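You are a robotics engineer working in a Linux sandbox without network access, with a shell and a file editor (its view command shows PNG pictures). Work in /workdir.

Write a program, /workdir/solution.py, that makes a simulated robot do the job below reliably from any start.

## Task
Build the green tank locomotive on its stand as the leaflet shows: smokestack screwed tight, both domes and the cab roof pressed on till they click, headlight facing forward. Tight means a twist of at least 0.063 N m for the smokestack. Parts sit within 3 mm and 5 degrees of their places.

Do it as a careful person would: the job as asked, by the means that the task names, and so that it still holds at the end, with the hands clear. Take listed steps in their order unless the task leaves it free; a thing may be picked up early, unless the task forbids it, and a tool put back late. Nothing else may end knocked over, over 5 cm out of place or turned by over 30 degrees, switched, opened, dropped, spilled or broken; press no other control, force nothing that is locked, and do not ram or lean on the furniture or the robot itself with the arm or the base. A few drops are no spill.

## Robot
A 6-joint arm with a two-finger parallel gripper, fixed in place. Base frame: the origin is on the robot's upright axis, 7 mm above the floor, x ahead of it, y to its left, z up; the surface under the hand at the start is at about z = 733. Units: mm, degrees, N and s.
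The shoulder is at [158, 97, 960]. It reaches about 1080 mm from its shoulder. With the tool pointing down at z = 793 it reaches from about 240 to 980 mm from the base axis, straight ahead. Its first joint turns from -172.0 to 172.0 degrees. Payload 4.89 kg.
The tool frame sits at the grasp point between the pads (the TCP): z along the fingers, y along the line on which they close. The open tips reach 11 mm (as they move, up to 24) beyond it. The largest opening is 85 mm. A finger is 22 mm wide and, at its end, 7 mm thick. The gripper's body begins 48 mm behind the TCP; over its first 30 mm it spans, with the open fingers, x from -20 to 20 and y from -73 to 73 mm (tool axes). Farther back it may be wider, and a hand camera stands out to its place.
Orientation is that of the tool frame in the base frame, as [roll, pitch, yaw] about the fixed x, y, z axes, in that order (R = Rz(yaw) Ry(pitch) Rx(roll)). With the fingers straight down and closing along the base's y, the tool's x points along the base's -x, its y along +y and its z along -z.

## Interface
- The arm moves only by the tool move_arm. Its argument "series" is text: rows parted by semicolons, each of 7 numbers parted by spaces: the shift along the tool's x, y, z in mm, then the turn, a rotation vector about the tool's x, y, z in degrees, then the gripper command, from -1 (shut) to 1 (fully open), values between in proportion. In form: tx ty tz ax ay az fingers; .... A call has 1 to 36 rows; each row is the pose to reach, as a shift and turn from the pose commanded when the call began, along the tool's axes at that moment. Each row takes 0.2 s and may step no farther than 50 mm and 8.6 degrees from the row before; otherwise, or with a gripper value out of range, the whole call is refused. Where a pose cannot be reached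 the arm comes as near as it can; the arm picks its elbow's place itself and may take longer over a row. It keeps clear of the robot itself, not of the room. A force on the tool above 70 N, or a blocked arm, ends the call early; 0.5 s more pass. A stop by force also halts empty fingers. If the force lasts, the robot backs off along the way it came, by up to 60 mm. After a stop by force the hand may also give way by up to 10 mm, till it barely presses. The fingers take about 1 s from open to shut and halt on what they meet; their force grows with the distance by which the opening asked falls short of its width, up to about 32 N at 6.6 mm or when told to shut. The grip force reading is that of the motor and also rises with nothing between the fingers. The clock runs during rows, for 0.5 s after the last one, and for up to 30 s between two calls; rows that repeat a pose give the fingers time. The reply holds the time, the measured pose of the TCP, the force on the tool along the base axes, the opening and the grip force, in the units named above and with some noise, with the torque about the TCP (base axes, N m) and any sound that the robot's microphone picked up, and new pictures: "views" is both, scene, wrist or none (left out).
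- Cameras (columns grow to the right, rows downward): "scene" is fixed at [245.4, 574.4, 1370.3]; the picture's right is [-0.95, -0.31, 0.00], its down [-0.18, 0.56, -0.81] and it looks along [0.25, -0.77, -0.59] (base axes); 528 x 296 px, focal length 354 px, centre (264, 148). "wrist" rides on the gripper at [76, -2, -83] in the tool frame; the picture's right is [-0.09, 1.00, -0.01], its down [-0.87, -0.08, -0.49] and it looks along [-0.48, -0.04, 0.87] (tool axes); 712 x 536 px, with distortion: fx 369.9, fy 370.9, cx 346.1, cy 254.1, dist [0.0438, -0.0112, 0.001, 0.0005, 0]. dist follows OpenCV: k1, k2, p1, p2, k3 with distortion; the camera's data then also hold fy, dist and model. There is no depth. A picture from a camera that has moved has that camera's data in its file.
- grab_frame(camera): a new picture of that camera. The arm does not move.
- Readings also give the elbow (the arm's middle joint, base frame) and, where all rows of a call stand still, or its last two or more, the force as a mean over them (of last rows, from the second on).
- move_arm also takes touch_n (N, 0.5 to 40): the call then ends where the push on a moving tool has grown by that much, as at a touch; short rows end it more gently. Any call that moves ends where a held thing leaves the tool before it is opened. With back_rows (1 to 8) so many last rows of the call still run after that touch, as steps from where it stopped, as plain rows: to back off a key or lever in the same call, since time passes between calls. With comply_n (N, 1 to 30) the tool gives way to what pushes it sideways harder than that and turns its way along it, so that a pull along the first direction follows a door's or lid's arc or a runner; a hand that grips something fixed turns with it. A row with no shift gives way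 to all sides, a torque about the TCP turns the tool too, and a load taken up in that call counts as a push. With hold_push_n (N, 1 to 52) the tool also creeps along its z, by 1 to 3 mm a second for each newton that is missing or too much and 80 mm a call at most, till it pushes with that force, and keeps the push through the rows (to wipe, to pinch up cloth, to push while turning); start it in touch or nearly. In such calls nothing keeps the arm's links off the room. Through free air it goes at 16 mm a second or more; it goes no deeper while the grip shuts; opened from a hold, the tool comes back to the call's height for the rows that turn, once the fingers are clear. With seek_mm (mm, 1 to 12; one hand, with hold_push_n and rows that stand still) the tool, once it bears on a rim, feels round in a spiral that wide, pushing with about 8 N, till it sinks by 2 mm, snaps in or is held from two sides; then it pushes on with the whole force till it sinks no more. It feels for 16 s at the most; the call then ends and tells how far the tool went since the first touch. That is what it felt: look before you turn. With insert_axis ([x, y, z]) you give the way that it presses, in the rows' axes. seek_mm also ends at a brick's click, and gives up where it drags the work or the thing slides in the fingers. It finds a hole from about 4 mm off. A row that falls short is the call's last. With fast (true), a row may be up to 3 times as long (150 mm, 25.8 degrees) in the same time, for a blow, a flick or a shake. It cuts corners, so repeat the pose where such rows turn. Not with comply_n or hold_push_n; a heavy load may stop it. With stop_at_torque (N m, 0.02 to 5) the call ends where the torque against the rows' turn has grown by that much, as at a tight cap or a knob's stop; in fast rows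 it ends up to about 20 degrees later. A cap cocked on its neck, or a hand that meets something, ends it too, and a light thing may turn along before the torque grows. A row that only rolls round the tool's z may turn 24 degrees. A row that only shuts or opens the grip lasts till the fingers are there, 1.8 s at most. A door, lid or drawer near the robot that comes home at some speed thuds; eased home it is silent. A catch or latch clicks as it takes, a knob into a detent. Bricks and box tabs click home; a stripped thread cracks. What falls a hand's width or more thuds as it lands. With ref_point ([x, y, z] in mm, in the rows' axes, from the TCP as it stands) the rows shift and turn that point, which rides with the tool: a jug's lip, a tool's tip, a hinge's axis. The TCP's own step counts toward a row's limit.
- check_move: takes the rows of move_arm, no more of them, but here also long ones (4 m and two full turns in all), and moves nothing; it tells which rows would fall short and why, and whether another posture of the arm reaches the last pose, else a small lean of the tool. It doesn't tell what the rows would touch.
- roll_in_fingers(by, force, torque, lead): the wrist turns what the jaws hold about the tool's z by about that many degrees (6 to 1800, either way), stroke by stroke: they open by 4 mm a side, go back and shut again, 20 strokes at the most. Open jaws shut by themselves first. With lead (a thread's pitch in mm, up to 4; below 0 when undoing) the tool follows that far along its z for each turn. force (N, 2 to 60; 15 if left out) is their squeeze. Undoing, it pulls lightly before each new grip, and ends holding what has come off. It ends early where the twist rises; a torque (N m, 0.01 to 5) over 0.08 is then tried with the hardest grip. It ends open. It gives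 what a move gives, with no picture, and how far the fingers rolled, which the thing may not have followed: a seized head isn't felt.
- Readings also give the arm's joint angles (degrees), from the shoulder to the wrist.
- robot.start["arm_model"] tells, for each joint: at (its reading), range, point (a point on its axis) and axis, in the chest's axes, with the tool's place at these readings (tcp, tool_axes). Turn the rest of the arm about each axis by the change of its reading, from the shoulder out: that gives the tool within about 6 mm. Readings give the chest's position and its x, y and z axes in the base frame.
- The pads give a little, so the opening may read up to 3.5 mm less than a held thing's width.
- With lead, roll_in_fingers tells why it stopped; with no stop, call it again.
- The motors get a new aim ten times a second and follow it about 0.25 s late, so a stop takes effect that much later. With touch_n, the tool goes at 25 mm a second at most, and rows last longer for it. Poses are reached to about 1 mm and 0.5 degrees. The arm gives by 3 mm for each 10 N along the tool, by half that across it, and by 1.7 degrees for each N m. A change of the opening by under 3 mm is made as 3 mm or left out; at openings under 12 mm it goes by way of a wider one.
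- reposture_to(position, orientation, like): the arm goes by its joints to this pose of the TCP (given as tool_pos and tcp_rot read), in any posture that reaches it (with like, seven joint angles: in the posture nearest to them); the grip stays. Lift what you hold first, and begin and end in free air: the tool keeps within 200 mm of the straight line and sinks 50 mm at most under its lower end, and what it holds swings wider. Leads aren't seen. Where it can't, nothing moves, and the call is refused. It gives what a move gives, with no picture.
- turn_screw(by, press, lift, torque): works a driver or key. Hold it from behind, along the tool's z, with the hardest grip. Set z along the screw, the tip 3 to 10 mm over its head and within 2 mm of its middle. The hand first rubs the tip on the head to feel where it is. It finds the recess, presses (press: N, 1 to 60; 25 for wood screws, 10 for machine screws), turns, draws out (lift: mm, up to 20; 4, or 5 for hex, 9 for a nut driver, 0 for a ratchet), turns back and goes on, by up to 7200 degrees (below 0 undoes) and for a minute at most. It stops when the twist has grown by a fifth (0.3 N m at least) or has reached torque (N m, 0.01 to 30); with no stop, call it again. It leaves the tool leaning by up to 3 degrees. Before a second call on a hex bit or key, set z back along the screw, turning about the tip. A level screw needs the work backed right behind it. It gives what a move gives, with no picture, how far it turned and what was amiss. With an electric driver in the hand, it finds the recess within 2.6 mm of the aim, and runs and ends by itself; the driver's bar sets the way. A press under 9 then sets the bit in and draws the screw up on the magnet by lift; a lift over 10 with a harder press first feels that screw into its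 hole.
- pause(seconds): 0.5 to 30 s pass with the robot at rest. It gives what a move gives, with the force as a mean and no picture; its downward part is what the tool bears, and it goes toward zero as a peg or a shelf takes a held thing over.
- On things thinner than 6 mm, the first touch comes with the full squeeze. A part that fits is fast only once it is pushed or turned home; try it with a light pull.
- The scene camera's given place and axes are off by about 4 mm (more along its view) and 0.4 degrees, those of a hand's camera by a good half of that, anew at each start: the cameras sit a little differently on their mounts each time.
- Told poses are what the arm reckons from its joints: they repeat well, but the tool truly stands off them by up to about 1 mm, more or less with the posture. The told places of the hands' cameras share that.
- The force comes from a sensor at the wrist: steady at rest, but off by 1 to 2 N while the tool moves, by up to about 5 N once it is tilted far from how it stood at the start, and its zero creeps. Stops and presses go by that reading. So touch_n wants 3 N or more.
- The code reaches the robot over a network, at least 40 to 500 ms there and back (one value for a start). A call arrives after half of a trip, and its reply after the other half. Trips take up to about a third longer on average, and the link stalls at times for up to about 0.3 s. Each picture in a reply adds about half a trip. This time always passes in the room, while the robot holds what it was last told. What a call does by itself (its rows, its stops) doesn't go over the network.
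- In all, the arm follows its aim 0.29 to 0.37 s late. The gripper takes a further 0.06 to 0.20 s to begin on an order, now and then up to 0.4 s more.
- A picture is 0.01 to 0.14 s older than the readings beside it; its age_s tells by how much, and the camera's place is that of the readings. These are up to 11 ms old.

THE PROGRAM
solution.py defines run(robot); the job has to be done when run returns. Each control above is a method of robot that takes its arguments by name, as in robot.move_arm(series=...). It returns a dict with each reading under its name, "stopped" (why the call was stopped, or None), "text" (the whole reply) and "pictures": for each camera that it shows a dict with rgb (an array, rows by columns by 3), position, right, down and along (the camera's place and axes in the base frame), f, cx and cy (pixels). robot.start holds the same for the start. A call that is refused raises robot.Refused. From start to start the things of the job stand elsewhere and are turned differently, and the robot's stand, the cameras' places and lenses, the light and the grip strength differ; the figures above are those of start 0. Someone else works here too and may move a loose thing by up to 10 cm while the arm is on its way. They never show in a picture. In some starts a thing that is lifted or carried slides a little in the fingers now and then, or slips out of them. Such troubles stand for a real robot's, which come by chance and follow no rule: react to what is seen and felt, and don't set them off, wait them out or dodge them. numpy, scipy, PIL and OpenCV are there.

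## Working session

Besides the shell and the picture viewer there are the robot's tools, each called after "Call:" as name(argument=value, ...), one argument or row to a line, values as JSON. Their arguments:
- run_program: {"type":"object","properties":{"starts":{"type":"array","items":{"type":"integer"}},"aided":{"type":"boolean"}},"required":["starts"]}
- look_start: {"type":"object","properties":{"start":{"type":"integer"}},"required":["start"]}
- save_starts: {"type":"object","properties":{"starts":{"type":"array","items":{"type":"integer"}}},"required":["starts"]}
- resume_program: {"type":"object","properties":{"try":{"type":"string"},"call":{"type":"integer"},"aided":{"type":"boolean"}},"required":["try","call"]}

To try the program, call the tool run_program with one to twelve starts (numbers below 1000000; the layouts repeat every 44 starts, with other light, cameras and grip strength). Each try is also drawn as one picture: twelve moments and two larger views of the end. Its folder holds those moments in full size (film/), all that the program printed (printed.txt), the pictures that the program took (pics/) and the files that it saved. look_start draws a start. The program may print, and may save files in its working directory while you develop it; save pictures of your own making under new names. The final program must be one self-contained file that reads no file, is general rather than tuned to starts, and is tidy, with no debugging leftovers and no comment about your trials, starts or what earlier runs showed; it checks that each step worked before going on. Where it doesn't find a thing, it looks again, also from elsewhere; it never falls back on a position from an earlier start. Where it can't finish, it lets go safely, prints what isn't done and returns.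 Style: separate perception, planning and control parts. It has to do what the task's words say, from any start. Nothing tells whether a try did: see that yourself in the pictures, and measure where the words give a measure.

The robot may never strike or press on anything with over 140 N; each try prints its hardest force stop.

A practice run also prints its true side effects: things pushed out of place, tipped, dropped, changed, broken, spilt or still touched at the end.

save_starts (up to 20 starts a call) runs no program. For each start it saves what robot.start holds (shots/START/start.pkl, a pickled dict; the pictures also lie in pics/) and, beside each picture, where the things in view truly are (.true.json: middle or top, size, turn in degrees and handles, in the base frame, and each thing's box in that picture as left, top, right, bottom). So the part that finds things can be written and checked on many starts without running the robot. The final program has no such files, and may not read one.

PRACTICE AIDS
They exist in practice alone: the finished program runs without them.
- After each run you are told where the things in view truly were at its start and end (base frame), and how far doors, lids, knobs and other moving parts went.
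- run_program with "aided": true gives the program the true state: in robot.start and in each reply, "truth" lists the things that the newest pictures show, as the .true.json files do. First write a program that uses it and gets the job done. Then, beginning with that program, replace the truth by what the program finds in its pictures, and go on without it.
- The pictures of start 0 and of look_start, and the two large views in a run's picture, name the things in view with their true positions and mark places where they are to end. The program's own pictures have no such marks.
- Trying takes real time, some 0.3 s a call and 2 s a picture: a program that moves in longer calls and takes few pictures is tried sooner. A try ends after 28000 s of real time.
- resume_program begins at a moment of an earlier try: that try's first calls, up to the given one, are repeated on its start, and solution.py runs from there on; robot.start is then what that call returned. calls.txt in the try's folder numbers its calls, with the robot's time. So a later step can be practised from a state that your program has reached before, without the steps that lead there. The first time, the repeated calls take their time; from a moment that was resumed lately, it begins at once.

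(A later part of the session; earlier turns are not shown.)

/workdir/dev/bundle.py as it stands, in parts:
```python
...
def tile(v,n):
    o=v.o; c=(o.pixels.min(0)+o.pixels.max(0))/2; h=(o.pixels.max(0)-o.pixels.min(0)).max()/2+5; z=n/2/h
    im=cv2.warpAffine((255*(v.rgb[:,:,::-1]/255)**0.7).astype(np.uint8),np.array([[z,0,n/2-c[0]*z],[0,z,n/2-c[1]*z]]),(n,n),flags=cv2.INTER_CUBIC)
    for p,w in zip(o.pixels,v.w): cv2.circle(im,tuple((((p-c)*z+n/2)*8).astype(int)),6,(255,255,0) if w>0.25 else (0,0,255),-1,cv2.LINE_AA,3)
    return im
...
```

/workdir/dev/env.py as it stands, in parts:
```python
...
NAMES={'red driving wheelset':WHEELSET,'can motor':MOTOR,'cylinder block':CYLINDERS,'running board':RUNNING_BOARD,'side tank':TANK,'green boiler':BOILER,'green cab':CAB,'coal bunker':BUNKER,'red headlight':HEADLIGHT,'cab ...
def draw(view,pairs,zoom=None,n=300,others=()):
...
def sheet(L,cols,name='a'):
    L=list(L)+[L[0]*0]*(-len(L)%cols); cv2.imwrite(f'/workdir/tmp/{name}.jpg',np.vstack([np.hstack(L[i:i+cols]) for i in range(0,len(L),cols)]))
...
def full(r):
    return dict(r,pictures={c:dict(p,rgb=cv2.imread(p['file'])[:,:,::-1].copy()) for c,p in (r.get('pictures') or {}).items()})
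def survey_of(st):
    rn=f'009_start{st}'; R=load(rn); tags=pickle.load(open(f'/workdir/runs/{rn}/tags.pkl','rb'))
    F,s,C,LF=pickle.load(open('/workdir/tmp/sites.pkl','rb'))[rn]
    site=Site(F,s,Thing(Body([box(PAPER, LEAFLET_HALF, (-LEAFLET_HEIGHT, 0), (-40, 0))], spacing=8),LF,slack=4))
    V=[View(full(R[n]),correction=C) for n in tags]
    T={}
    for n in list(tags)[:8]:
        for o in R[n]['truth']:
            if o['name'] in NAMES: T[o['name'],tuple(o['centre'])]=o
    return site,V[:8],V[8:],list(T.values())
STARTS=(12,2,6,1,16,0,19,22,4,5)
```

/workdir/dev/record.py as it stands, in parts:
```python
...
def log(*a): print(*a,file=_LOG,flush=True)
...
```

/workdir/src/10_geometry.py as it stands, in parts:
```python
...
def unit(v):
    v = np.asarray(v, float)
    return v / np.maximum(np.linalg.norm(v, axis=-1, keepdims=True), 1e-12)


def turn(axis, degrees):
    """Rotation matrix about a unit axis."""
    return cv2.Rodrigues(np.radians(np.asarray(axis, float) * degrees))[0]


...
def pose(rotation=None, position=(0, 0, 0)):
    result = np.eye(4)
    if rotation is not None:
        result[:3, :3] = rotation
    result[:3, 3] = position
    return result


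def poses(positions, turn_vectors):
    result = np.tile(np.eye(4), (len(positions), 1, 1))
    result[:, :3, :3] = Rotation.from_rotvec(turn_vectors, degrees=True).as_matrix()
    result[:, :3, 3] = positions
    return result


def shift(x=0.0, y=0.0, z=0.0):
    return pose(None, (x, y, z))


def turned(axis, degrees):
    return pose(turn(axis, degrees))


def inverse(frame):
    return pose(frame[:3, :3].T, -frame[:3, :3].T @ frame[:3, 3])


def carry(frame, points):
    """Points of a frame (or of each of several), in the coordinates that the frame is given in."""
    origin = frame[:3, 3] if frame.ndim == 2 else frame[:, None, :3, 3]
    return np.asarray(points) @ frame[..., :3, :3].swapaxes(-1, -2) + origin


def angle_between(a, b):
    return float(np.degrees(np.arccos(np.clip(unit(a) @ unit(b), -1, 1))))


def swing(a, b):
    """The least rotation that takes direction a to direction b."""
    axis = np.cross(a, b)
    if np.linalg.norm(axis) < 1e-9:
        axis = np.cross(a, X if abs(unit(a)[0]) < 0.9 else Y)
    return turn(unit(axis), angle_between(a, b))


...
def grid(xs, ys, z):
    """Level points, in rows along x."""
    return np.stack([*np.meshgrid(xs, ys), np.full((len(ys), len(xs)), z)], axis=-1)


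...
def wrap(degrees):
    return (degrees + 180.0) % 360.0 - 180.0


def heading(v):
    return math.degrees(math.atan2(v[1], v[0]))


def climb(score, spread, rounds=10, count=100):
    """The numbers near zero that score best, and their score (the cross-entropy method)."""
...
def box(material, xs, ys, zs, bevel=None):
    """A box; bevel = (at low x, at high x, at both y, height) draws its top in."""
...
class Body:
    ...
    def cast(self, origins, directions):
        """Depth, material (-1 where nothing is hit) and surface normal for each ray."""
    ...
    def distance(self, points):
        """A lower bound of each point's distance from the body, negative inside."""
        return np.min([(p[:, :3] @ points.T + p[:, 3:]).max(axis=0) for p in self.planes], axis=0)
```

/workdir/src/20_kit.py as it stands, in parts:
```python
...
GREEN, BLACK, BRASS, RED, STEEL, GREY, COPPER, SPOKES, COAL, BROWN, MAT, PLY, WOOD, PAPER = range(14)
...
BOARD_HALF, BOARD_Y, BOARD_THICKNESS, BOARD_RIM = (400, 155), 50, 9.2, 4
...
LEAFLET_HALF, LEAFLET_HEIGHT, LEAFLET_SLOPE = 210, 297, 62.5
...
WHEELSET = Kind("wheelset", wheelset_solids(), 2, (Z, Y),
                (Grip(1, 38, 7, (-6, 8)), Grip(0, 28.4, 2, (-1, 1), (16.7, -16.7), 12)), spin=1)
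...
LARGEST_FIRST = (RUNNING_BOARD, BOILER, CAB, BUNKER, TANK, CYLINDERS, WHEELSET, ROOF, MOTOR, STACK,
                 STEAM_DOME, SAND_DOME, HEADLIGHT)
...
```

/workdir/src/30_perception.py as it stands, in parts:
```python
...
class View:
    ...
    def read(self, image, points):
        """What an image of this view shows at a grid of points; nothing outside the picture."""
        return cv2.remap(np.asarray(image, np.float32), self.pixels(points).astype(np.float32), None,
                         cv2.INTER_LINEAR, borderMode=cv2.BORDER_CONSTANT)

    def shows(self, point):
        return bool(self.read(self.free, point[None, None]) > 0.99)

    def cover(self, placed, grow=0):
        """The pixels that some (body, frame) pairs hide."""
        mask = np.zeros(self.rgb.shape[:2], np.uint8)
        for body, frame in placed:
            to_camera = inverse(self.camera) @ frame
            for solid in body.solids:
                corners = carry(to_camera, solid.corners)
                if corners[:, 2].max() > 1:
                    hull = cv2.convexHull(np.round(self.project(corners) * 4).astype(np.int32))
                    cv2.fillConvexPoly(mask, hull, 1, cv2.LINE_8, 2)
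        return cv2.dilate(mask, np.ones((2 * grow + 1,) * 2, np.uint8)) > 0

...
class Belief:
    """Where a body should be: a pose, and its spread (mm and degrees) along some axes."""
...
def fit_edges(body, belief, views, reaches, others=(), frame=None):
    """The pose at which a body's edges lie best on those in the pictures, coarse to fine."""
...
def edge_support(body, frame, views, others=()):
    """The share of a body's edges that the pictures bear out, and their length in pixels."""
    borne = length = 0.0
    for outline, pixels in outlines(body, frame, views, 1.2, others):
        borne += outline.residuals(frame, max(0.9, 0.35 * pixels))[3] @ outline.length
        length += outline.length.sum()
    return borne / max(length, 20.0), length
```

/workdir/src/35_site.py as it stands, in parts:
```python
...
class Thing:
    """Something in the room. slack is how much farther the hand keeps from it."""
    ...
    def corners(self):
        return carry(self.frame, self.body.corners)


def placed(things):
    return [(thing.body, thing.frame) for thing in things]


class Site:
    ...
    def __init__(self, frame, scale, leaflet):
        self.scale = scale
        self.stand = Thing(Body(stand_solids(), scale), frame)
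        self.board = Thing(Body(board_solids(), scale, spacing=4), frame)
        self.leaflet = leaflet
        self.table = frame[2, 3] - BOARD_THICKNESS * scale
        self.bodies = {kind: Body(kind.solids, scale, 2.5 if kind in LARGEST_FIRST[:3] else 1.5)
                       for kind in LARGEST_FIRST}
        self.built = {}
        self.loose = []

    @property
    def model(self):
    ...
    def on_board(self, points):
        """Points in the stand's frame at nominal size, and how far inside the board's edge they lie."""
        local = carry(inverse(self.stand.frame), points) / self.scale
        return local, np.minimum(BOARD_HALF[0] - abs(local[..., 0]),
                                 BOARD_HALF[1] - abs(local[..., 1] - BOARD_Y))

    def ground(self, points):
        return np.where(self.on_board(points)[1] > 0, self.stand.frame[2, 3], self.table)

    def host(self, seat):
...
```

View /workdir/tmp/a.jpg

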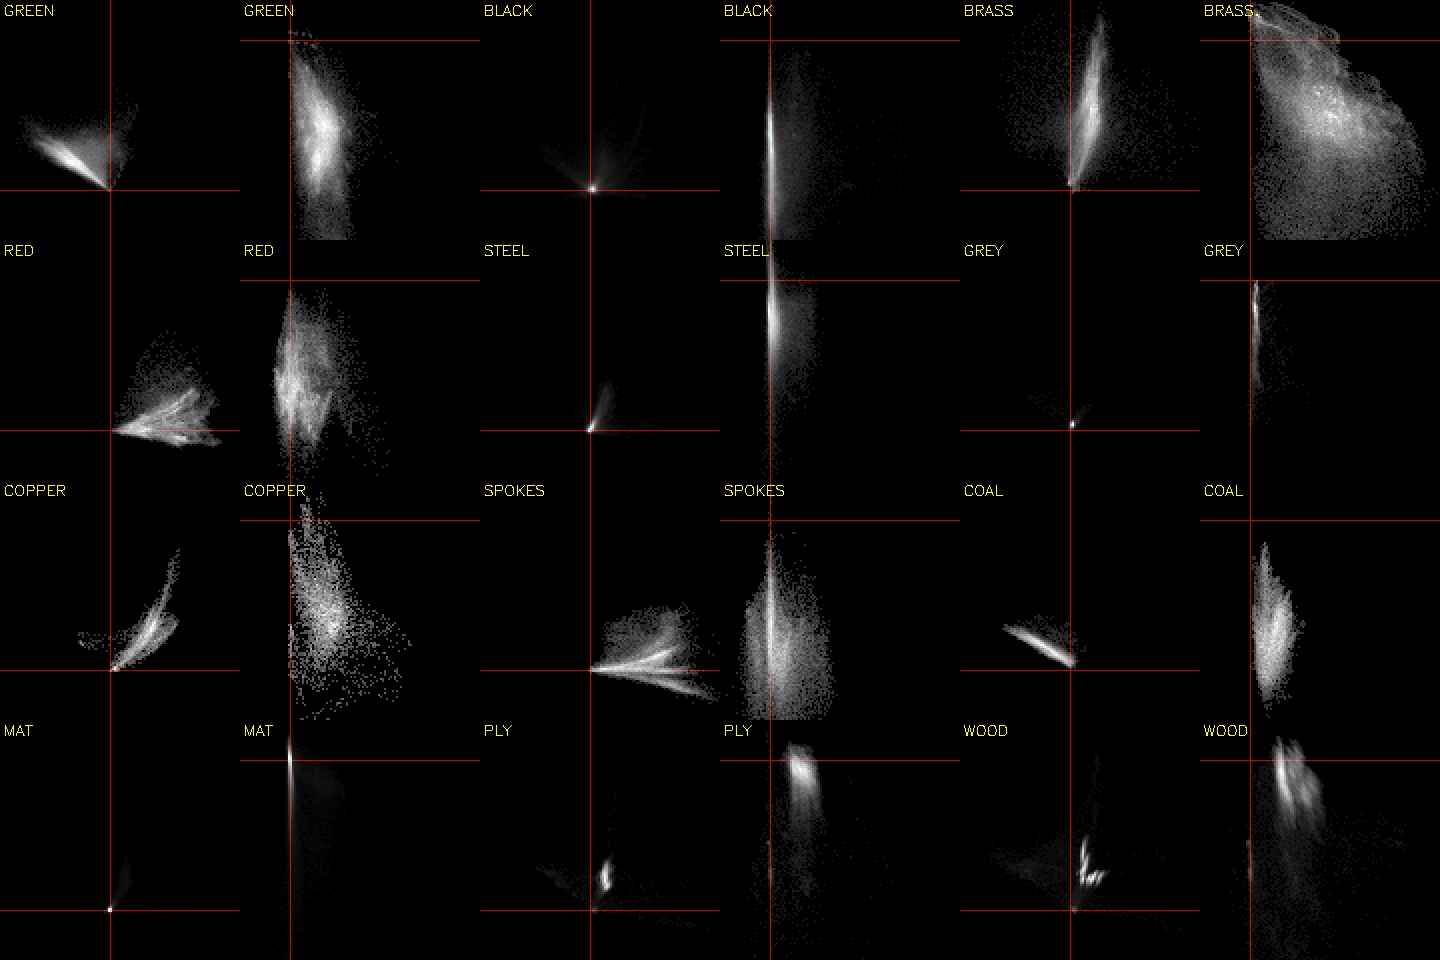

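```bash
cd /workdir && cat > src/40_parts.py <<'E'
# ======================================================================================
# Perception: finding loose parts by their colours and edges
# ======================================================================================

# Colours are logarithms of ratios to the mat's: lightness and its spread, tint (red over
# green, green over blue), and the tint's spread along and across its hue.
COLOURS = {
    GREEN: (-0.96, 0.35, (-0.34, 0.30), 0.18, 0.09), BLACK: (-1.20, 0.33, (0.025, 0.02), 0.05, 0.03),
    BRASS: (-0.70, 0.45, (0.20, 0.82), 0.30, 0.07), RED: (-1.05, 0.35, (0.60, 0.08), 0.22, 0.16),
    STEEL: (-0.42, 0.28, (0.025, 0.04), 0.06, 0.02), GREY: (-0.38, 0.22, (0.022, 0.06), 0.02, 0.01),
    COPPER: (-0.85, 0.40, (0.38, 0.34), 0.20, 0.07), SPOKES: (-1.25, 0.35, (0.55, 0.07), 0.25, 0.16),
    COAL: (-1.15, 0.30, (-0.23, 0.22), 0.20, 0.05), BROWN: (-1.10, 0.35, (0.36, 0.30), 0.14, 0.08),
    MAT: (-0.08, 0.20, (0.001, 0.004), 0.014, 0.008), PLY: (-0.25, 0.28, (0.14, 0.28), 0.15, 0.025)}
PART_MATERIALS = range(BROWN)
STRAY_COLOUR = -4.5


def likelihood(colours, lightness, spread, tint, along, across):
    """The log density of each pixel's colour for a material."""
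    hue = unit(tint)
    axes = np.array([(1 / spread, 0, 0), (0, *hue / along), (0, *hue[::-1] * (1, -1) / across)])
    scaled = cv2.transform(colours, np.column_stack([axes, -axes @ (lightness, *tint)]))
    squares = cv2.transform(scaled * scaled, np.ones((1, 3)))
    return np.maximum(-0.5 * squares - math.log(15.75 * spread * along * across), STRAY_COLOUR)


def colour_evidence(view, site):
    """For each pixel and material, from -1 to 1: whether it shows that rather than the empty workplace."""
    pixels = grid(*map(np.arange, view.size), 1).astype(np.float32)
    rays, eye = cv2.transform(pixels, view.camera[:3, :3] @ np.linalg.inv(view.lens)), view.camera[:3, 3]
    inside = site.on_board(eye + rays * ((site.stand.frame[2, 3] - eye[2]) / np.minimum(rays[..., 2:], -0.01)))[1]
    leaflet = view.cover(placed([site.leaflet]), 2)
    bare = view.free & ~leaflet & ~view.cover(placed(site.model + site.loose), 2)
    logs = np.log(view.smooth + 10)

    def typical(region, otherwise):
        if region.sum() < 4000:
            return otherwise
        values = logs[region][::7]
        return np.median(values[values.sum(axis=1) >= np.percentile(values.sum(axis=1), 35)], axis=0)

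    site.mat = typical(bare & (inside > BOARD_RIM + 3), site.mat)
    site.wood = typical(bare & (inside < -8) & (inside > -45), site.mat + site.wood) - site.mat
    mixing = np.array([(1 / 3, 1 / 3, 1 / 3), (1, -1, 0), (0, 1, -1)])
    colours = cv2.transform(logs, np.column_stack([mixing, -mixing @ site.mat]))
    density = {material: likelihood(colours, *colour) for material, colour in COLOURS.items()}
    lightness, *tint = mixing @ site.wood
    wood = likelihood(colours, lightness - 0.1, 0.22, tint, 0.05, 0.02)

    backdrop = np.where(inside < 3, wood, STRAY_COLOUR)
    for material in density:
        region = view.cover(placed([site.board, *site.model]), 2, material)
        if material in (MAT, PLY):
            region = inside > 1 if material == MAT else region | (abs(inside + 2) < BOARD_RIM + 5)
        backdrop = np.where(region, np.maximum(backdrop, density[material]), backdrop)
    table = cv2.erode((view.free & ((wood > 0) | (inside > 0))).astype(np.uint8), np.ones((5, 5)))
    if table.any():
        cv2.fillConvexPoly(table, cv2.convexHull(cv2.findNonZero(table)), 1)
    known = view.free & ~leaflet & ((table > 0) | (inside > -30))
    return np.dstack([np.clip((density[material] - backdrop) / 4, -1, 1) * known for material in PART_MATERIALS])


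def surface(body, eye, count):
    """About count points that a body shows to an eye in its frame, their materials, and the area seen."""
    across = swing(Z, body.centre - eye)
    flat = (body.corners - body.centre) @ across
    low, size = flat.min(axis=0)[:2] * 1.1, np.ptp(flat, axis=0)[:2] * 1.1
    spots = low + size * (np.outer(np.arange(2 * count), (0.7548776662, 0.5698402910)) % 1)
    rays = unit(body.centre + spots @ across[:, :2].T - eye)
    depth, material, _ = body.cast(eye, rays)
    hit = material >= 0
    return eye + rays[hit] * depth[hit, None], material[hit], size.prod() * hit.mean()


def resting(body, up):
    """The pose of a body that lies on z = 0 with its middle over the origin."""
    frame = pose(swing(up, Z)) @ shift(*-body.centre)
    return shift(z=-carry(frame, body.corners)[:, 2].min()) @ frame


@cache
def templates(body, kind):
    """For each way a part may rest: its poses at all headings, their points, the materials and the area."""
    result = []
    for up in kind.rests:
        rest = resting(body, up)
        eyes = carry(inverse(rest), [turn(Z, a) @ (200, 0, 400) for a in range(0, 360, 60)])
        points, materials, areas = zip(*(surface(body, eye, 16) for eye in eyes))
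        period = 15 if kind.spin is not None and abs(up[kind.spin]) == 1 else 360 / kind.turns if abs(up[2]) == 1 else 360
        headings = np.linspace(0, period, math.ceil(period / min(15, 450 / body.radius)), endpoint=False)
        frames = np.array([turned(Z, a) @ rest for a in headings])
        result.append((frames, carry(frames, np.vstack(points)), np.concatenate(materials), np.mean(areas)))
    return result


class Search:
    """Explains what stands out from the empty workplace in some views as parts of the kit."""

    CELL, LAYERS, BORDER = 3.0, 19, 38

    def __init__(self, site, views):
        self.site, self.views = site, views
        self.evidence = [colour_evidence(view, site) for view in views]
        self.found = []

    def colour_score(self, body, frame, count=90):
        """A function that tells, for poses near a frame, how well a body's colours match (-1 to 1)."""
        samples = [(view, evidence, *surface(body, carry(inverse(frame), view.camera[:3, 3]), count)[:2])
                   for view, evidence in zip(self.views, self.evidence)
                   if view.read(view.free, carry(frame, body.corners)[None]).mean() > 0.3]
        seen = sum(view.read(view.free, carry(frame, points)[None]).mean() for view, _, points, _ in samples)

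        def score(frames):
            return sum((view.read(evidence, carry(frames, points))[:, np.arange(len(points)), materials].mean(axis=1)
                        for view, evidence, points, materials in samples), np.zeros(len(frames))) / max(seen, 0.8)

        return score

    def rate(self, kind, frame):
        """The part at this pose, with its merit: how well both its colours and its edges are borne out."""
        body = self.site.bodies[kind]
        colour = self.colour_score(body, frame, 300)(frame[None])[0]
        edges = edge_support(body, frame, self.views, self.hiders(body, frame))[0]
        return Thing(body, frame, kind, slack=1.5, merit=max(colour, 0) ** 0.5 * edges)

    def hiders(self, body, frame):
        centre = carry(frame, body.centre)
        return placed(thing for thing in self.site.model + self.found
                      if thing.body.distance(carry(inverse(thing.frame), centre[None]))[0] < body.radius + 50)

    def refine(self, kind, frame):
        """The part that fits best near a rough pose."""
        body = self.site.bodies[kind]
        lean = min(14, 300 / body.radius)
        for spread in np.array([(3, 3, 3, lean, lean, lean), (1.5, 1.5, 1.5, lean / 2, lean / 2, lean / 2)]):
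            colours, centre = self.colour_score(body, frame), carry(frame, body.centre)
            centred = shift(*-centre) @ frame

            def moved(trials):
                return poses(centre + trials[:, :3], trials[:, 3:]) @ centred

            best, score = climb(lambda t: colours(moved(t)) - 0.004 * ((t / spread) ** 2).sum(axis=1), spread, 5, 60)
            frame = moved(best[None])[0]
            if score < 0.2:
                return Thing(body, frame, kind)
        twins = [frame @ shift(*body.centre) @ turned(Z, angle) @ shift(*-body.centre)
                 for angle in ((0, 90, 180, 270) if kind.turns == 1 else (0,))]
        fits = [fit_edges(body, Belief(twin, (2, 2, 2, 6, 6, 6)), self.views, (3, 2, 1.2), self.hiders(body, twin))
                for twin in twins if twin is twins[0] or self.colour_score(body, twin)(twin[None])[0] > 0.6 * score]
        return max((self.rate(kind, fit) for fit in fits), key=lambda thing: thing.merit)

    def accept(self, thing):
        self.found.append(thing)
        for view, evidence in zip(self.views, self.evidence):
            evidence[view.cover(placed([thing]), 1)] = 0

    def volume(self, floor):
        """The views' mean evidence in layers of cells above a floor, with an empty border round it."""
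        layers = np.zeros((self.LAYERS, *floor.shape[:2], len(PART_MATERIALS)), np.float32)
        for k, layer in enumerate(layers):
            points, seen = floor + Z * (k * self.CELL), np.zeros(floor.shape[:2], np.float32)
            for view, evidence in zip(self.views, self.evidence):
                values = view.read(evidence, points)
                layer += values
                seen += values.any(axis=2)
            layer /= np.maximum(seen, 1.3)[..., None]
        return np.pad(layers, ((0, 0), (self.BORDER,) * 2, (self.BORDER,) * 2, (0, 0)))

    def guesses(self, kinds, centre, half):
        """Rough poses round a centre, as (evidence, kind, pose), the strongest first."""
        site, frame = self.site, pose(self.site.stand.frame[:3, :3], centre)
        floor = carry(frame, grid(*(np.arange(-h, h + 1, self.CELL) for h in half), 0))
        floor[..., 2] = site.support(floor)
        volume = self.volume(floor)
        filled = volume[1:6, self.BORDER:-self.BORDER, self.BORDER:-self.BORDER].max(axis=(0, 3)) > 0.5
        rows, columns = np.nonzero(cv2.blur(filled.astype(np.float32), (7, 7)) > 0.15)
        strides = np.array(volume.strides) // volume.itemsize
        cells = (rows + self.BORDER) * strides[1] + (columns + self.BORDER) * strides[2]
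        guesses = []
        for kind in kinds if len(cells) else ():
            for frames, points, materials, area in templates(site.bodies[kind], kind):
                steps = np.minimum(np.round(points[..., ::-1] / self.CELL).astype(int), (self.LAYERS - 1, 99, 99))
                scores = np.array([volume.take(offsets[:, None] + cells).mean(axis=0)
                                   for offsets in steps @ strides[:3] + materials])
                best = np.zeros(floor.shape[:2], np.float32)
                best[rows, columns] = scores.max(axis=0)
                peaks = (best > 0.15) & (best == cv2.dilate(best, np.ones((9, 9))))
                guesses += [(scores[:, k].max() * area, kind,
                             pose(frame[:3, :3], floor[rows[k], columns[k]]) @ frames[scores[:, k].argmax()])
                            for k in np.flatnonzero(peaks[rows, columns])]
        return sorted(guesses, key=lambda guess: -guess[0])

    def run(self, kinds, centre, half):
        """Find parts of these kinds; at each spot the likeliest guesses compete."""
        guesses = [Thing(self.site.bodies[kind], frame, kind) for _, kind, frame in self.guesses(kinds, centre, half)]
        while guesses:
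            rivals = [guess for guess in guesses if np.linalg.norm((guess.centre - guesses[0].centre)[:2]) < 14][:5]
            best = max((self.refine(guess.kind, guess.frame) for guess in rivals),
                       key=lambda thing: thing.merit * thing.body.radius ** 0.25)
            guesses = [guess for guess in guesses if guess not in rivals]
            if best.merit > LEAST_MERIT:
                self.accept(best)
                guesses = [guess for guess in guesses if not best.holds(guess.centre, 5)]
        return self.found
E
python - <<'E'
p='/workdir/src/35_site.py'; s=open(p).read()
s=s.replace('''        return carry(self.frame, self.body.corners)
''','''        return carry(self.frame, self.body.corners)

    def holds(self, point, margin):
        """Whether a point lies within a margin of the thing's bounding box."""
        local = carry(inverse(self.frame), point)
        return bool(((local > self.body.low - margin) & (local < self.body.high + margin)).all())
''')
s=s.replace('''        self.loose = []
''','''        self.loose = []
        self.mat, self.wood = np.full(3, 5.2), np.array([0.0, -0.15, -0.55])
''')
s=s.replace('''    def ground(self, points):
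        return np.where(self.on_board(points)[1] > 0, self.stand.frame[2, 3], self.table)
''','''    def support(self, points):
        """The height of the table, the board or the model under some points."""
        heights = np.where(self.on_board(points)[1] > 0, self.stand.frame[2, 3], self.table)
        sky = points.reshape(-1, 3) * (1, 1, 0) + Z * (self.table + 200)
        for thing in self.model:
            near = np.flatnonzero(np.linalg.norm((sky - thing.centre)[:, :2], axis=1) < thing.body.radius)
            depth = thing.body.cast(carry(inverse(thing.frame), sky[near]), np.tile(-thing.frame[2, :3], (len(near), 1)))[0]
            heights.flat[near] = np.maximum(heights.flat[near], sky[near, 2] - depth)
        return heights
''')
s=s.replace("(-LEAFLET_HEIGHT, 0), (-40, 0))","(-LEAFLET_HEIGHT, 0), (-4, 0))")
open(p,'w').write(s)
p='/workdir/src/40_parts.py'; s=open(p).read()
s=s.replace("STRAY_COLOUR = -4.5\n","STRAY_COLOUR = -4.5\nLEAST_MERIT = 0.33\n")
open(p,'w').write(s)
p='/workdir/src/30_perception.py'; s=open(p).read()
s=s.replace('''    def cover(self, placed, grow=0):
        """The pixels that some (body, frame) pairs hide."""''','''    def cover(self, placed, grow=0, material=None):
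        """The pixels that some (body, frame) pairs hide, or just their pieces of one material."""''')
s=s.replace('''            for solid in body.solids:
                corners''','''            for solid in (s for s in body.solids if material in (None, s.material)):
                corners''')
open(p,'w').write(s)
E
cd dev; sed -i 's/(-40, 0))\]/(-4, 0))]/' env.py; cat > t7.py <<'E'
from env import *
ims=[]
for st in [int(a) for a in sys.argv[2:]] or STARTS:
    site,V,W,T=survey_of(st); t0=time.time(); S=Search(site,V); t1=time.time()
    n=[0]; r0=S.refine
    def ref(k,f): n[0]+=1; return r0(k,f)
    S.refine=ref
    found=S.run(LARGEST_FIRST,site.board.centre,(470,290)); t2=time.time(); used=set(); good=[]
    for o in T:
        k=NAMES[o['name']]; m=[t for t in found if t.kind is k and np.linalg.norm(t.centre-o['centre'])<6]
        if m:
            t=m[0]; used.add(t); tilt=angle_between(t.frame[:3,2],Z); good.append((round(float(t.merit),2),k.name))
            dy=abs(wrap((heading(t.frame[:3,1])+90-o['yaw'])*k.turns))/k.turns if k.turns<24 and o['tilt']<20 else 0
            if k is not WHEELSET and abs(tilt-o['tilt'])>7 or dy>7: print('  pose',k.name,round(tilt),o['tilt'],round(dy),round(t.merit,2))
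        else:
            print('  MISS',k.name,o['tilt'],site.on_board(np.array(o['centre']))[0].round(),sum(v.shows(np.array(o['centre'])) for v in V))
            vs=sorted([v for v in V if v.shows(np.array(o['centre']))],key=lambda v:np.linalg.norm(v.camera[:3,3]-o['centre']))
            if vs: ims.append(draw(vs[0],placed(found),(site.bodies[k],shift(*(o['centre']-site.bodies[k].centre))),200)); cv2.putText(ims[-1],f'{st} miss {k.name}',(2,12),0,0.4,(0,0,255))
    for t in found:
        if t not in used:
            print('  false',t.kind.name,round(t.merit,2),site.on_board(t.centre)[0].round())
            v=min(V,key=lambda v:np.linalg.norm(v.camera[:3,3]-t.centre)-999*v.shows(t.centre)); ims.append(draw(v,placed([t]),placed([t])[0],200)); cv2.putText(ims[-1],f'{st} false {t.kind.name}',(2,12),0,0.4,(255,0,0))
    print(st,len(found),n,round(t1-t0,1),round(t2-t1,1),sorted(good)[:3],flush=True)
if ims: sheet(ims[:40],8,sys.argv[1])
E
(python t7.py b 0 19 22 4 5 > ../tmp/o2.txt 2>&1 &) ; python t7.py a 12 2 6 1 16; sleep 8; cat ../tmp/o2.txt
```

```text
  MISS wheelset 16 [196. 215.  11.] 3
  MISS wheelset 0 [385.  -8.  14.] 4
  pose coal bunker 179 0 0 0.87
  false headlight 0.38 [197. 230.   2.]
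12 15 [111] 0.6 8.5 [(0.39, 'cylinder block'), (0.49, 'cab'), (0.49, 'motor')]
  MISS wheelset 0 [ 13. 176.  14.] 2
  pose smokestack 95 85 0 0.39
  pose sand dome 7 0 0 0.89
2 15 [137] 0.6 8.3 [(0.39, 'smokestack'), (0.47, 'wheelset'), (0.47, 'wheelset')]
  MISS wheelset 0 [325.  27.  14.] 4
  MISS wheelset 0 [215.  -8.  14.] 5
  pose boiler 5 16 0 0.43
  pose coal bunker 180 0 0 0.75
6 14 [108] 0.5 7.1 [(0.43, 'boiler'), (0.46, 'headlight'), (0.47, 'cab')]
  MISS wheelset 7 [248.  36.  15.] 3
  pose cylinder block 21 12 0 0.4
  pose side tank 179 0 0 0.76
  MISS cab 16 [-334.  220.   21.] 2
  pose headlight 176 0 180 0.62
  pose steam dome 7 0 0 0.86
  false coal bunker 0.42 [-342.  211.   -3.]
1 15 [126] 0.4 8.9 [(0.38, 'wheelset'), (0.4, 'cylinder block'), (0.4, 'wheelset')]
  MISS wheelset 149 [ 246. -248.    3.] 2
  pose coal bunker 70 17 2 0.39
  pose smokestack 75 87 0 0.55
16 15 [133] 0.5 8.9 [(0.39, 'coal bunker'), (0.54, 'wheelset'), (0.55, 'smokestack')]
  MISS wheelset 0 [216. 136.  15.] 2
  pose side tank 180 0 0 0.76
0 15 [124] 0.6 9.7 [(0.43, 'wheelset'), (0.53, 'cab'), (0.54, 'wheelset')]
  pose side tank 107 90 0 0.61
  pose side tank 179 0 0 0.84
  pose smokestack 74 87 0 0.38
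  pose coal bunker 180 0 0 0.8
19 16 [96] 0.6 6.6 [(0.38, 'smokestack'), (0.5, 'wheelset'), (0.51, 'wheelset')]
  MISS wheelset 0 [290. 118.  15.] 2
  pose coal bunker 179 0 0 0.84
  pose cab roof 11 0 1 0.68
22 15 [114] 0.5 8.2 [(0.49, 'wheelset'), (0.56, 'wheelset'), (0.58, 'smokestack')]
  MISS wheelset 0 [210. -97.  15.] 4
  pose sand dome 106 0 0 0.48
  pose headlight 95 0 4 0.68
4 15 [136] 0.5 9.0 [(0.44, 'wheelset'), (0.46, 'wheelset'), (0.47, 'cab')]
  MISS wheelset 0 [ 92. 224.   5.] 3
  MISS wheelset 0 [170.  41.  14.] 5
  pose sand dome 20 0 0 0.64
  false steam dome 0.51 [-191.  280.   -5.]
  false headlight 0.37 [-465.  277.   -6.]
5 16 [228] 0.5 12.2 [(0.46, 'cab'), (0.57, 'wheelset'), (0.6, 'motor')]
```

```bash
cd /workdir && ls && ls src dev runs && wc -l src/*.py && cat src/00_head.py src/10_geometry.py
```

```text
dev
pics
runs
shots
solution.py
src
start0
tmp
dev:
build.py
bundle.py
collect.py
collect2.py
env.py
findboard.py
lib0.py
ortho.py
perc_old.py
record.py
shapes_p.py
t1.py
t2.py
t3.py
t4.py
t5.py
t6.py
t7.py
view0.py

runs:
002_start1
004_start0
005_start0
006_start0
007_start3
007_start7
008_start12
008_start16
009_start0
009_start1
009_start12
009_start16
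009_start19
009_start2
009_start22
009_start4
009_start5
009_start6

src:
00_head.py
10_geometry.py
20_kit.py
25_hand.py
30_perception.py
35_site.py
40_parts.py
50_kinematics.py
55_planning.py
70_control.py
   11 src/00_head.py
  225 src/10_geometry.py
  208 src/20_kit.py
   33 src/25_hand.py
  227 src/30_perception.py
  208 src/35_site.py
  205 src/40_parts.py
   76 src/50_kinematics.py
  199 src/55_planning.py
   81 src/70_control.py
 1473 total
"""Build the tank locomotive on its stand, step by step as the leaflet shows."""

import itertools
import math
from dataclasses import dataclass, field
from functools import cache, cached_property

import cv2
import numpy as np
from scipy.spatial import ConvexHull
from scipy.spatial.transform import Rotation
# ======================================================================================
# Geometry: poses and bodies made of convex solids (mm, degrees)
# ======================================================================================

X, Y, Z = AXES = np.eye(3)


def unit(v):
    v = np.asarray(v, float)
    return v / np.maximum(np.linalg.norm(v, axis=-1, keepdims=True), 1e-12)


def turn(axis, degrees):
    """Rotation matrix about a unit axis."""
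    return cv2.Rodrigues(np.radians(np.asarray(axis, float) * degrees))[0]


def turn_vector(rotation):
    return Rotation.from_matrix(rotation).as_rotvec(degrees=True)


def pose(rotation=None, position=(0, 0, 0)):
    result = np.eye(4)
    if rotation is not None:
        result[:3, :3] = rotation
    result[:3, 3] = position
    return result


def poses(positions, turn_vectors):
    result = np.tile(np.eye(4), (len(positions), 1, 1))
    result[:, :3, :3] = Rotation.from_rotvec(turn_vectors, degrees=True).as_matrix()
    result[:, :3, 3] = positions
    return result


def shift(x=0.0, y=0.0, z=0.0):
    return pose(None, (x, y, z))


def turned(axis, degrees):
    return pose(turn(axis, degrees))


def inverse(frame):
    return pose(frame[:3, :3].T, -frame[:3, :3].T @ frame[:3, 3])


def carry(frame, points):
    """Points of a frame (or of each of several), in the coordinates that the frame is given in."""
    origin = frame[:3, 3] if frame.ndim == 2 else frame[:, None, :3, 3]
    return np.asarray(points) @ frame[..., :3, :3].swapaxes(-1, -2) + origin


def angle_between(a, b):
    return float(np.degrees(np.arccos(np.clip(unit(a) @ unit(b), -1, 1))))


def swing(a, b):
    """The least rotation that takes direction a to direction b."""
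    axis = np.cross(a, b)
    if np.linalg.norm(axis) < 1e-9:
        axis = np.cross(a, X if abs(unit(a)[0]) < 0.9 else Y)
    return turn(unit(axis), angle_between(a, b))


def gap(a, b):
    """Distance and angle between two poses."""
    cosine = (np.trace(a[:3, :3].T @ b[:3, :3]) - 1) / 2
    return (float(np.linalg.norm(a[:3, 3] - b[:3, 3])),
            float(np.degrees(np.arccos(np.clip(cosine, -1, 1)))))


def nudged(frame, step, pivot):
    """A pose after a step: a shift, and a turn (radians) about a pivot."""
    rotation = cv2.Rodrigues(np.asarray(step[3:], float))[0]
    return pose(rotation @ frame[:3, :3], pivot + step[:3] + rotation @ (frame[:3, 3] - pivot))


def step_between(a, b, point=(0, 0, 0)):
    """The step that takes pose a to pose b, with one of their own points as the pivot."""
    return np.append(carry(b, point) - carry(a, point), np.radians(turn_vector(b[:3, :3] @ a[:3, :3].T)))


def grid(xs, ys, z):
    """Level points, in rows along x."""
    return np.stack([*np.meshgrid(xs, ys), np.full((len(ys), len(xs)), z)], axis=-1)


def ramp(value, zero, one):
    return np.clip((value - zero) / (one - zero), 0, 1)


def wrap(degrees):
    return (degrees + 180.0) % 360.0 - 180.0


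def heading(v):
    return math.degrees(math.atan2(v[1], v[0]))


def climb(score, spread, rounds=10, count=100):
    """The numbers near zero that score best, and their score (the cross-entropy method)."""
    noise = np.random.default_rng(0).standard_normal((rounds, count, len(spread)))
    best = mean = np.zeros(len(spread))
    covariance = np.diag(np.square(spread))
    for draws in noise:
        trials = np.vstack([best, mean + draws @ np.linalg.cholesky(covariance).T])
        scores = score(trials)
        elite = trials[np.argsort(-scores)[:count // 7]]
        covariance = 0.3 * covariance + 0.7 * (elite - mean).T @ (elite - mean) / len(elite)
        best, mean = elite[0], elite.mean(axis=0)
    return best, float(scores.max())


@dataclass
class Solid:
    """A convex piece. A smooth one shows its facets' edges only in its outline."""
    material: int
    corners: np.ndarray
    smooth: bool = False


def span(middle, half):
    return middle - half, middle + half


def box(material, xs, ys, zs, bevel=None):
    """A box; bevel = (at low x, at high x, at both y, height) draws its top in."""
    xs, ys, zs = (span(0, v) if np.isscalar(v) else v for v in (xs, ys, zs))
    if bevel is None:
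        return Solid(material, np.array(list(itertools.product(xs, ys, zs)), float))
    low, high, side, height = bevel
    lower = itertools.product(xs, ys, (zs[0], zs[1] - height))
    top = itertools.product((xs[0] + low, xs[1] - high), (ys[0] + side, ys[1] - side), zs[1:])
    return Solid(material, np.array([*lower, *top], float))


def lathe(material, axis, centre, profile, facets=24):
    """A turned solid along axis 0, 1 or 2; profile lists (place along the axis, radius)."""
    angles = (np.arange(facets) + 0.5) * 2 * np.pi / facets
    circle = np.column_stack([np.cos(angles), np.sin(angles)]) * (1 + (np.pi / facets) ** 2 / 4)
    rings = [np.insert(circle * radius + centre, axis, at, axis=1) for at, radius in profile]
    return Solid(material, np.vstack(rings), smooth=True)


def rod(material, axis, centre, ends, radius, facets=24):
    return lathe(material, axis, centre, [(at, radius) for at in ends], facets)


def mirrored(axis, *solids):
    """The solids together with their mirror images."""
    flip = 1 - 2 * AXES[axis]
    return [*solids, *(Solid(s.material, s.corners * flip, s.smooth) for s in solids)]


class Body:
    """A rigid thing: a union of convex solids, with points sampled along their edges."""

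    def __init__(self, solids, scale=1.0, spacing=2.0):
        self.solids = [Solid(s.material, s.corners * scale, s.smooth) for s in solids]
        self.corners = np.vstack([s.corners for s in self.solids])
        self.low, self.high = self.corners.min(axis=0), self.corners.max(axis=0)
        self.centre = (self.low + self.high) / 2
        self.radius = float(np.linalg.norm(self.corners - self.centre, axis=1).max())
        self.spacing = spacing
        self.hulls = [ConvexHull(s.corners) for s in self.solids]
        self.planes = [np.unique(h.equations.round(6), axis=0).astype(np.float32) for h in self.hulls]
        self.bounds = np.array([(s.corners.min(axis=0), s.corners.max(axis=0)) for s in self.solids])

    @cached_property
    def edges(self):
        """Edge samples: end corners, share of the way, length, both faces' normals, sharpness."""
        samples, first = [], 0
        for solid, hull in zip(self.solids, self.hulls):
            normals = hull.equations[:, :3]
            for face, k in np.argwhere(hull.neighbors > np.arange(len(normals))[:, None]):
                a, b = normals[face], normals[hull.neighbors[face, k]]
                i, j = np.delete(hull.simplices[face], k) + first
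                length = np.linalg.norm(self.corners[i] - self.corners[j])
                if a @ b > 0.9999 or length < 0.7:
                    continue
                count = math.ceil(length / self.spacing)
                sharp = a @ b < (0.7 if solid.smooth else 0.95)
                samples += [((i, j), (n + 0.5) / count, length / count, (a, b), sharp)
                            for n in range(count)]
            first += len(solid.corners)
        return [np.array(column) for column in zip(*samples)]

    def cast(self, origins, directions):
        """Depth, material (-1 where nothing is hit) and surface normal for each ray."""
        directions = np.asarray(directions, np.float32)
        origins = np.broadcast_to(np.asarray(origins, np.float32), directions.shape)
        depth = np.full(len(directions), np.inf, np.float32)
        material, normal = np.full(len(directions), -1), np.zeros_like(directions)
        enter, leave = -np.inf, np.inf
        bounds = self.bounds.astype(np.float32)
        for k in range(3):
            rate = 1 / (directions[:, k] + np.float32(1e-12))
            a, b = ((bounds[:, side, k, None] - origins[:, k]) * rate for side in (0, 1))
            enter, leave = np.maximum(enter, np.minimum(a, b)), np.minimum(leave, np.maximum(a, b))
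        for solid, planes, near in zip(self.solids, self.planes, enter <= leave):
            rays = np.flatnonzero(near)
            if not len(rays):
                continue
            slope = planes[:, :3] @ directions[rays].T + np.float32(1e-12)
            meet = -(planes[:, :3] @ origins[rays].T + planes[:, 3:]) / slope
            front = np.where(slope < 0, meet, -np.inf)
            hit = front.max(axis=0)
            good = (hit < np.where(slope > 0, meet, np.inf).min(axis=0)) & (hit > 0) & (hit < depth[rays])
            rays = rays[good]
            depth[rays], material[rays] = hit[good], solid.material
            normal[rays] = planes[front[:, good].argmax(axis=0), :3]
        return depth, material, normal

    @cached_property
    def wire(self):
        """A thin set of points along all edges, for collision checks."""
        ends, share = self.edges[:2]
        points = self.corners[ends[:, 0]] * (1 - share[:, None]) + self.corners[ends[:, 1]] * share[:, None]
        return points[np.unique(np.floor(points / self.spacing), axis=0, return_index=True)[1]]

    def distance(self, points):
        """A lower bound of each point's distance from the body, negative inside."""
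        return np.min([(p[:, :3] @ points.T + p[:, 3:]).max(axis=0) for p in self.planes], axis=0)
```

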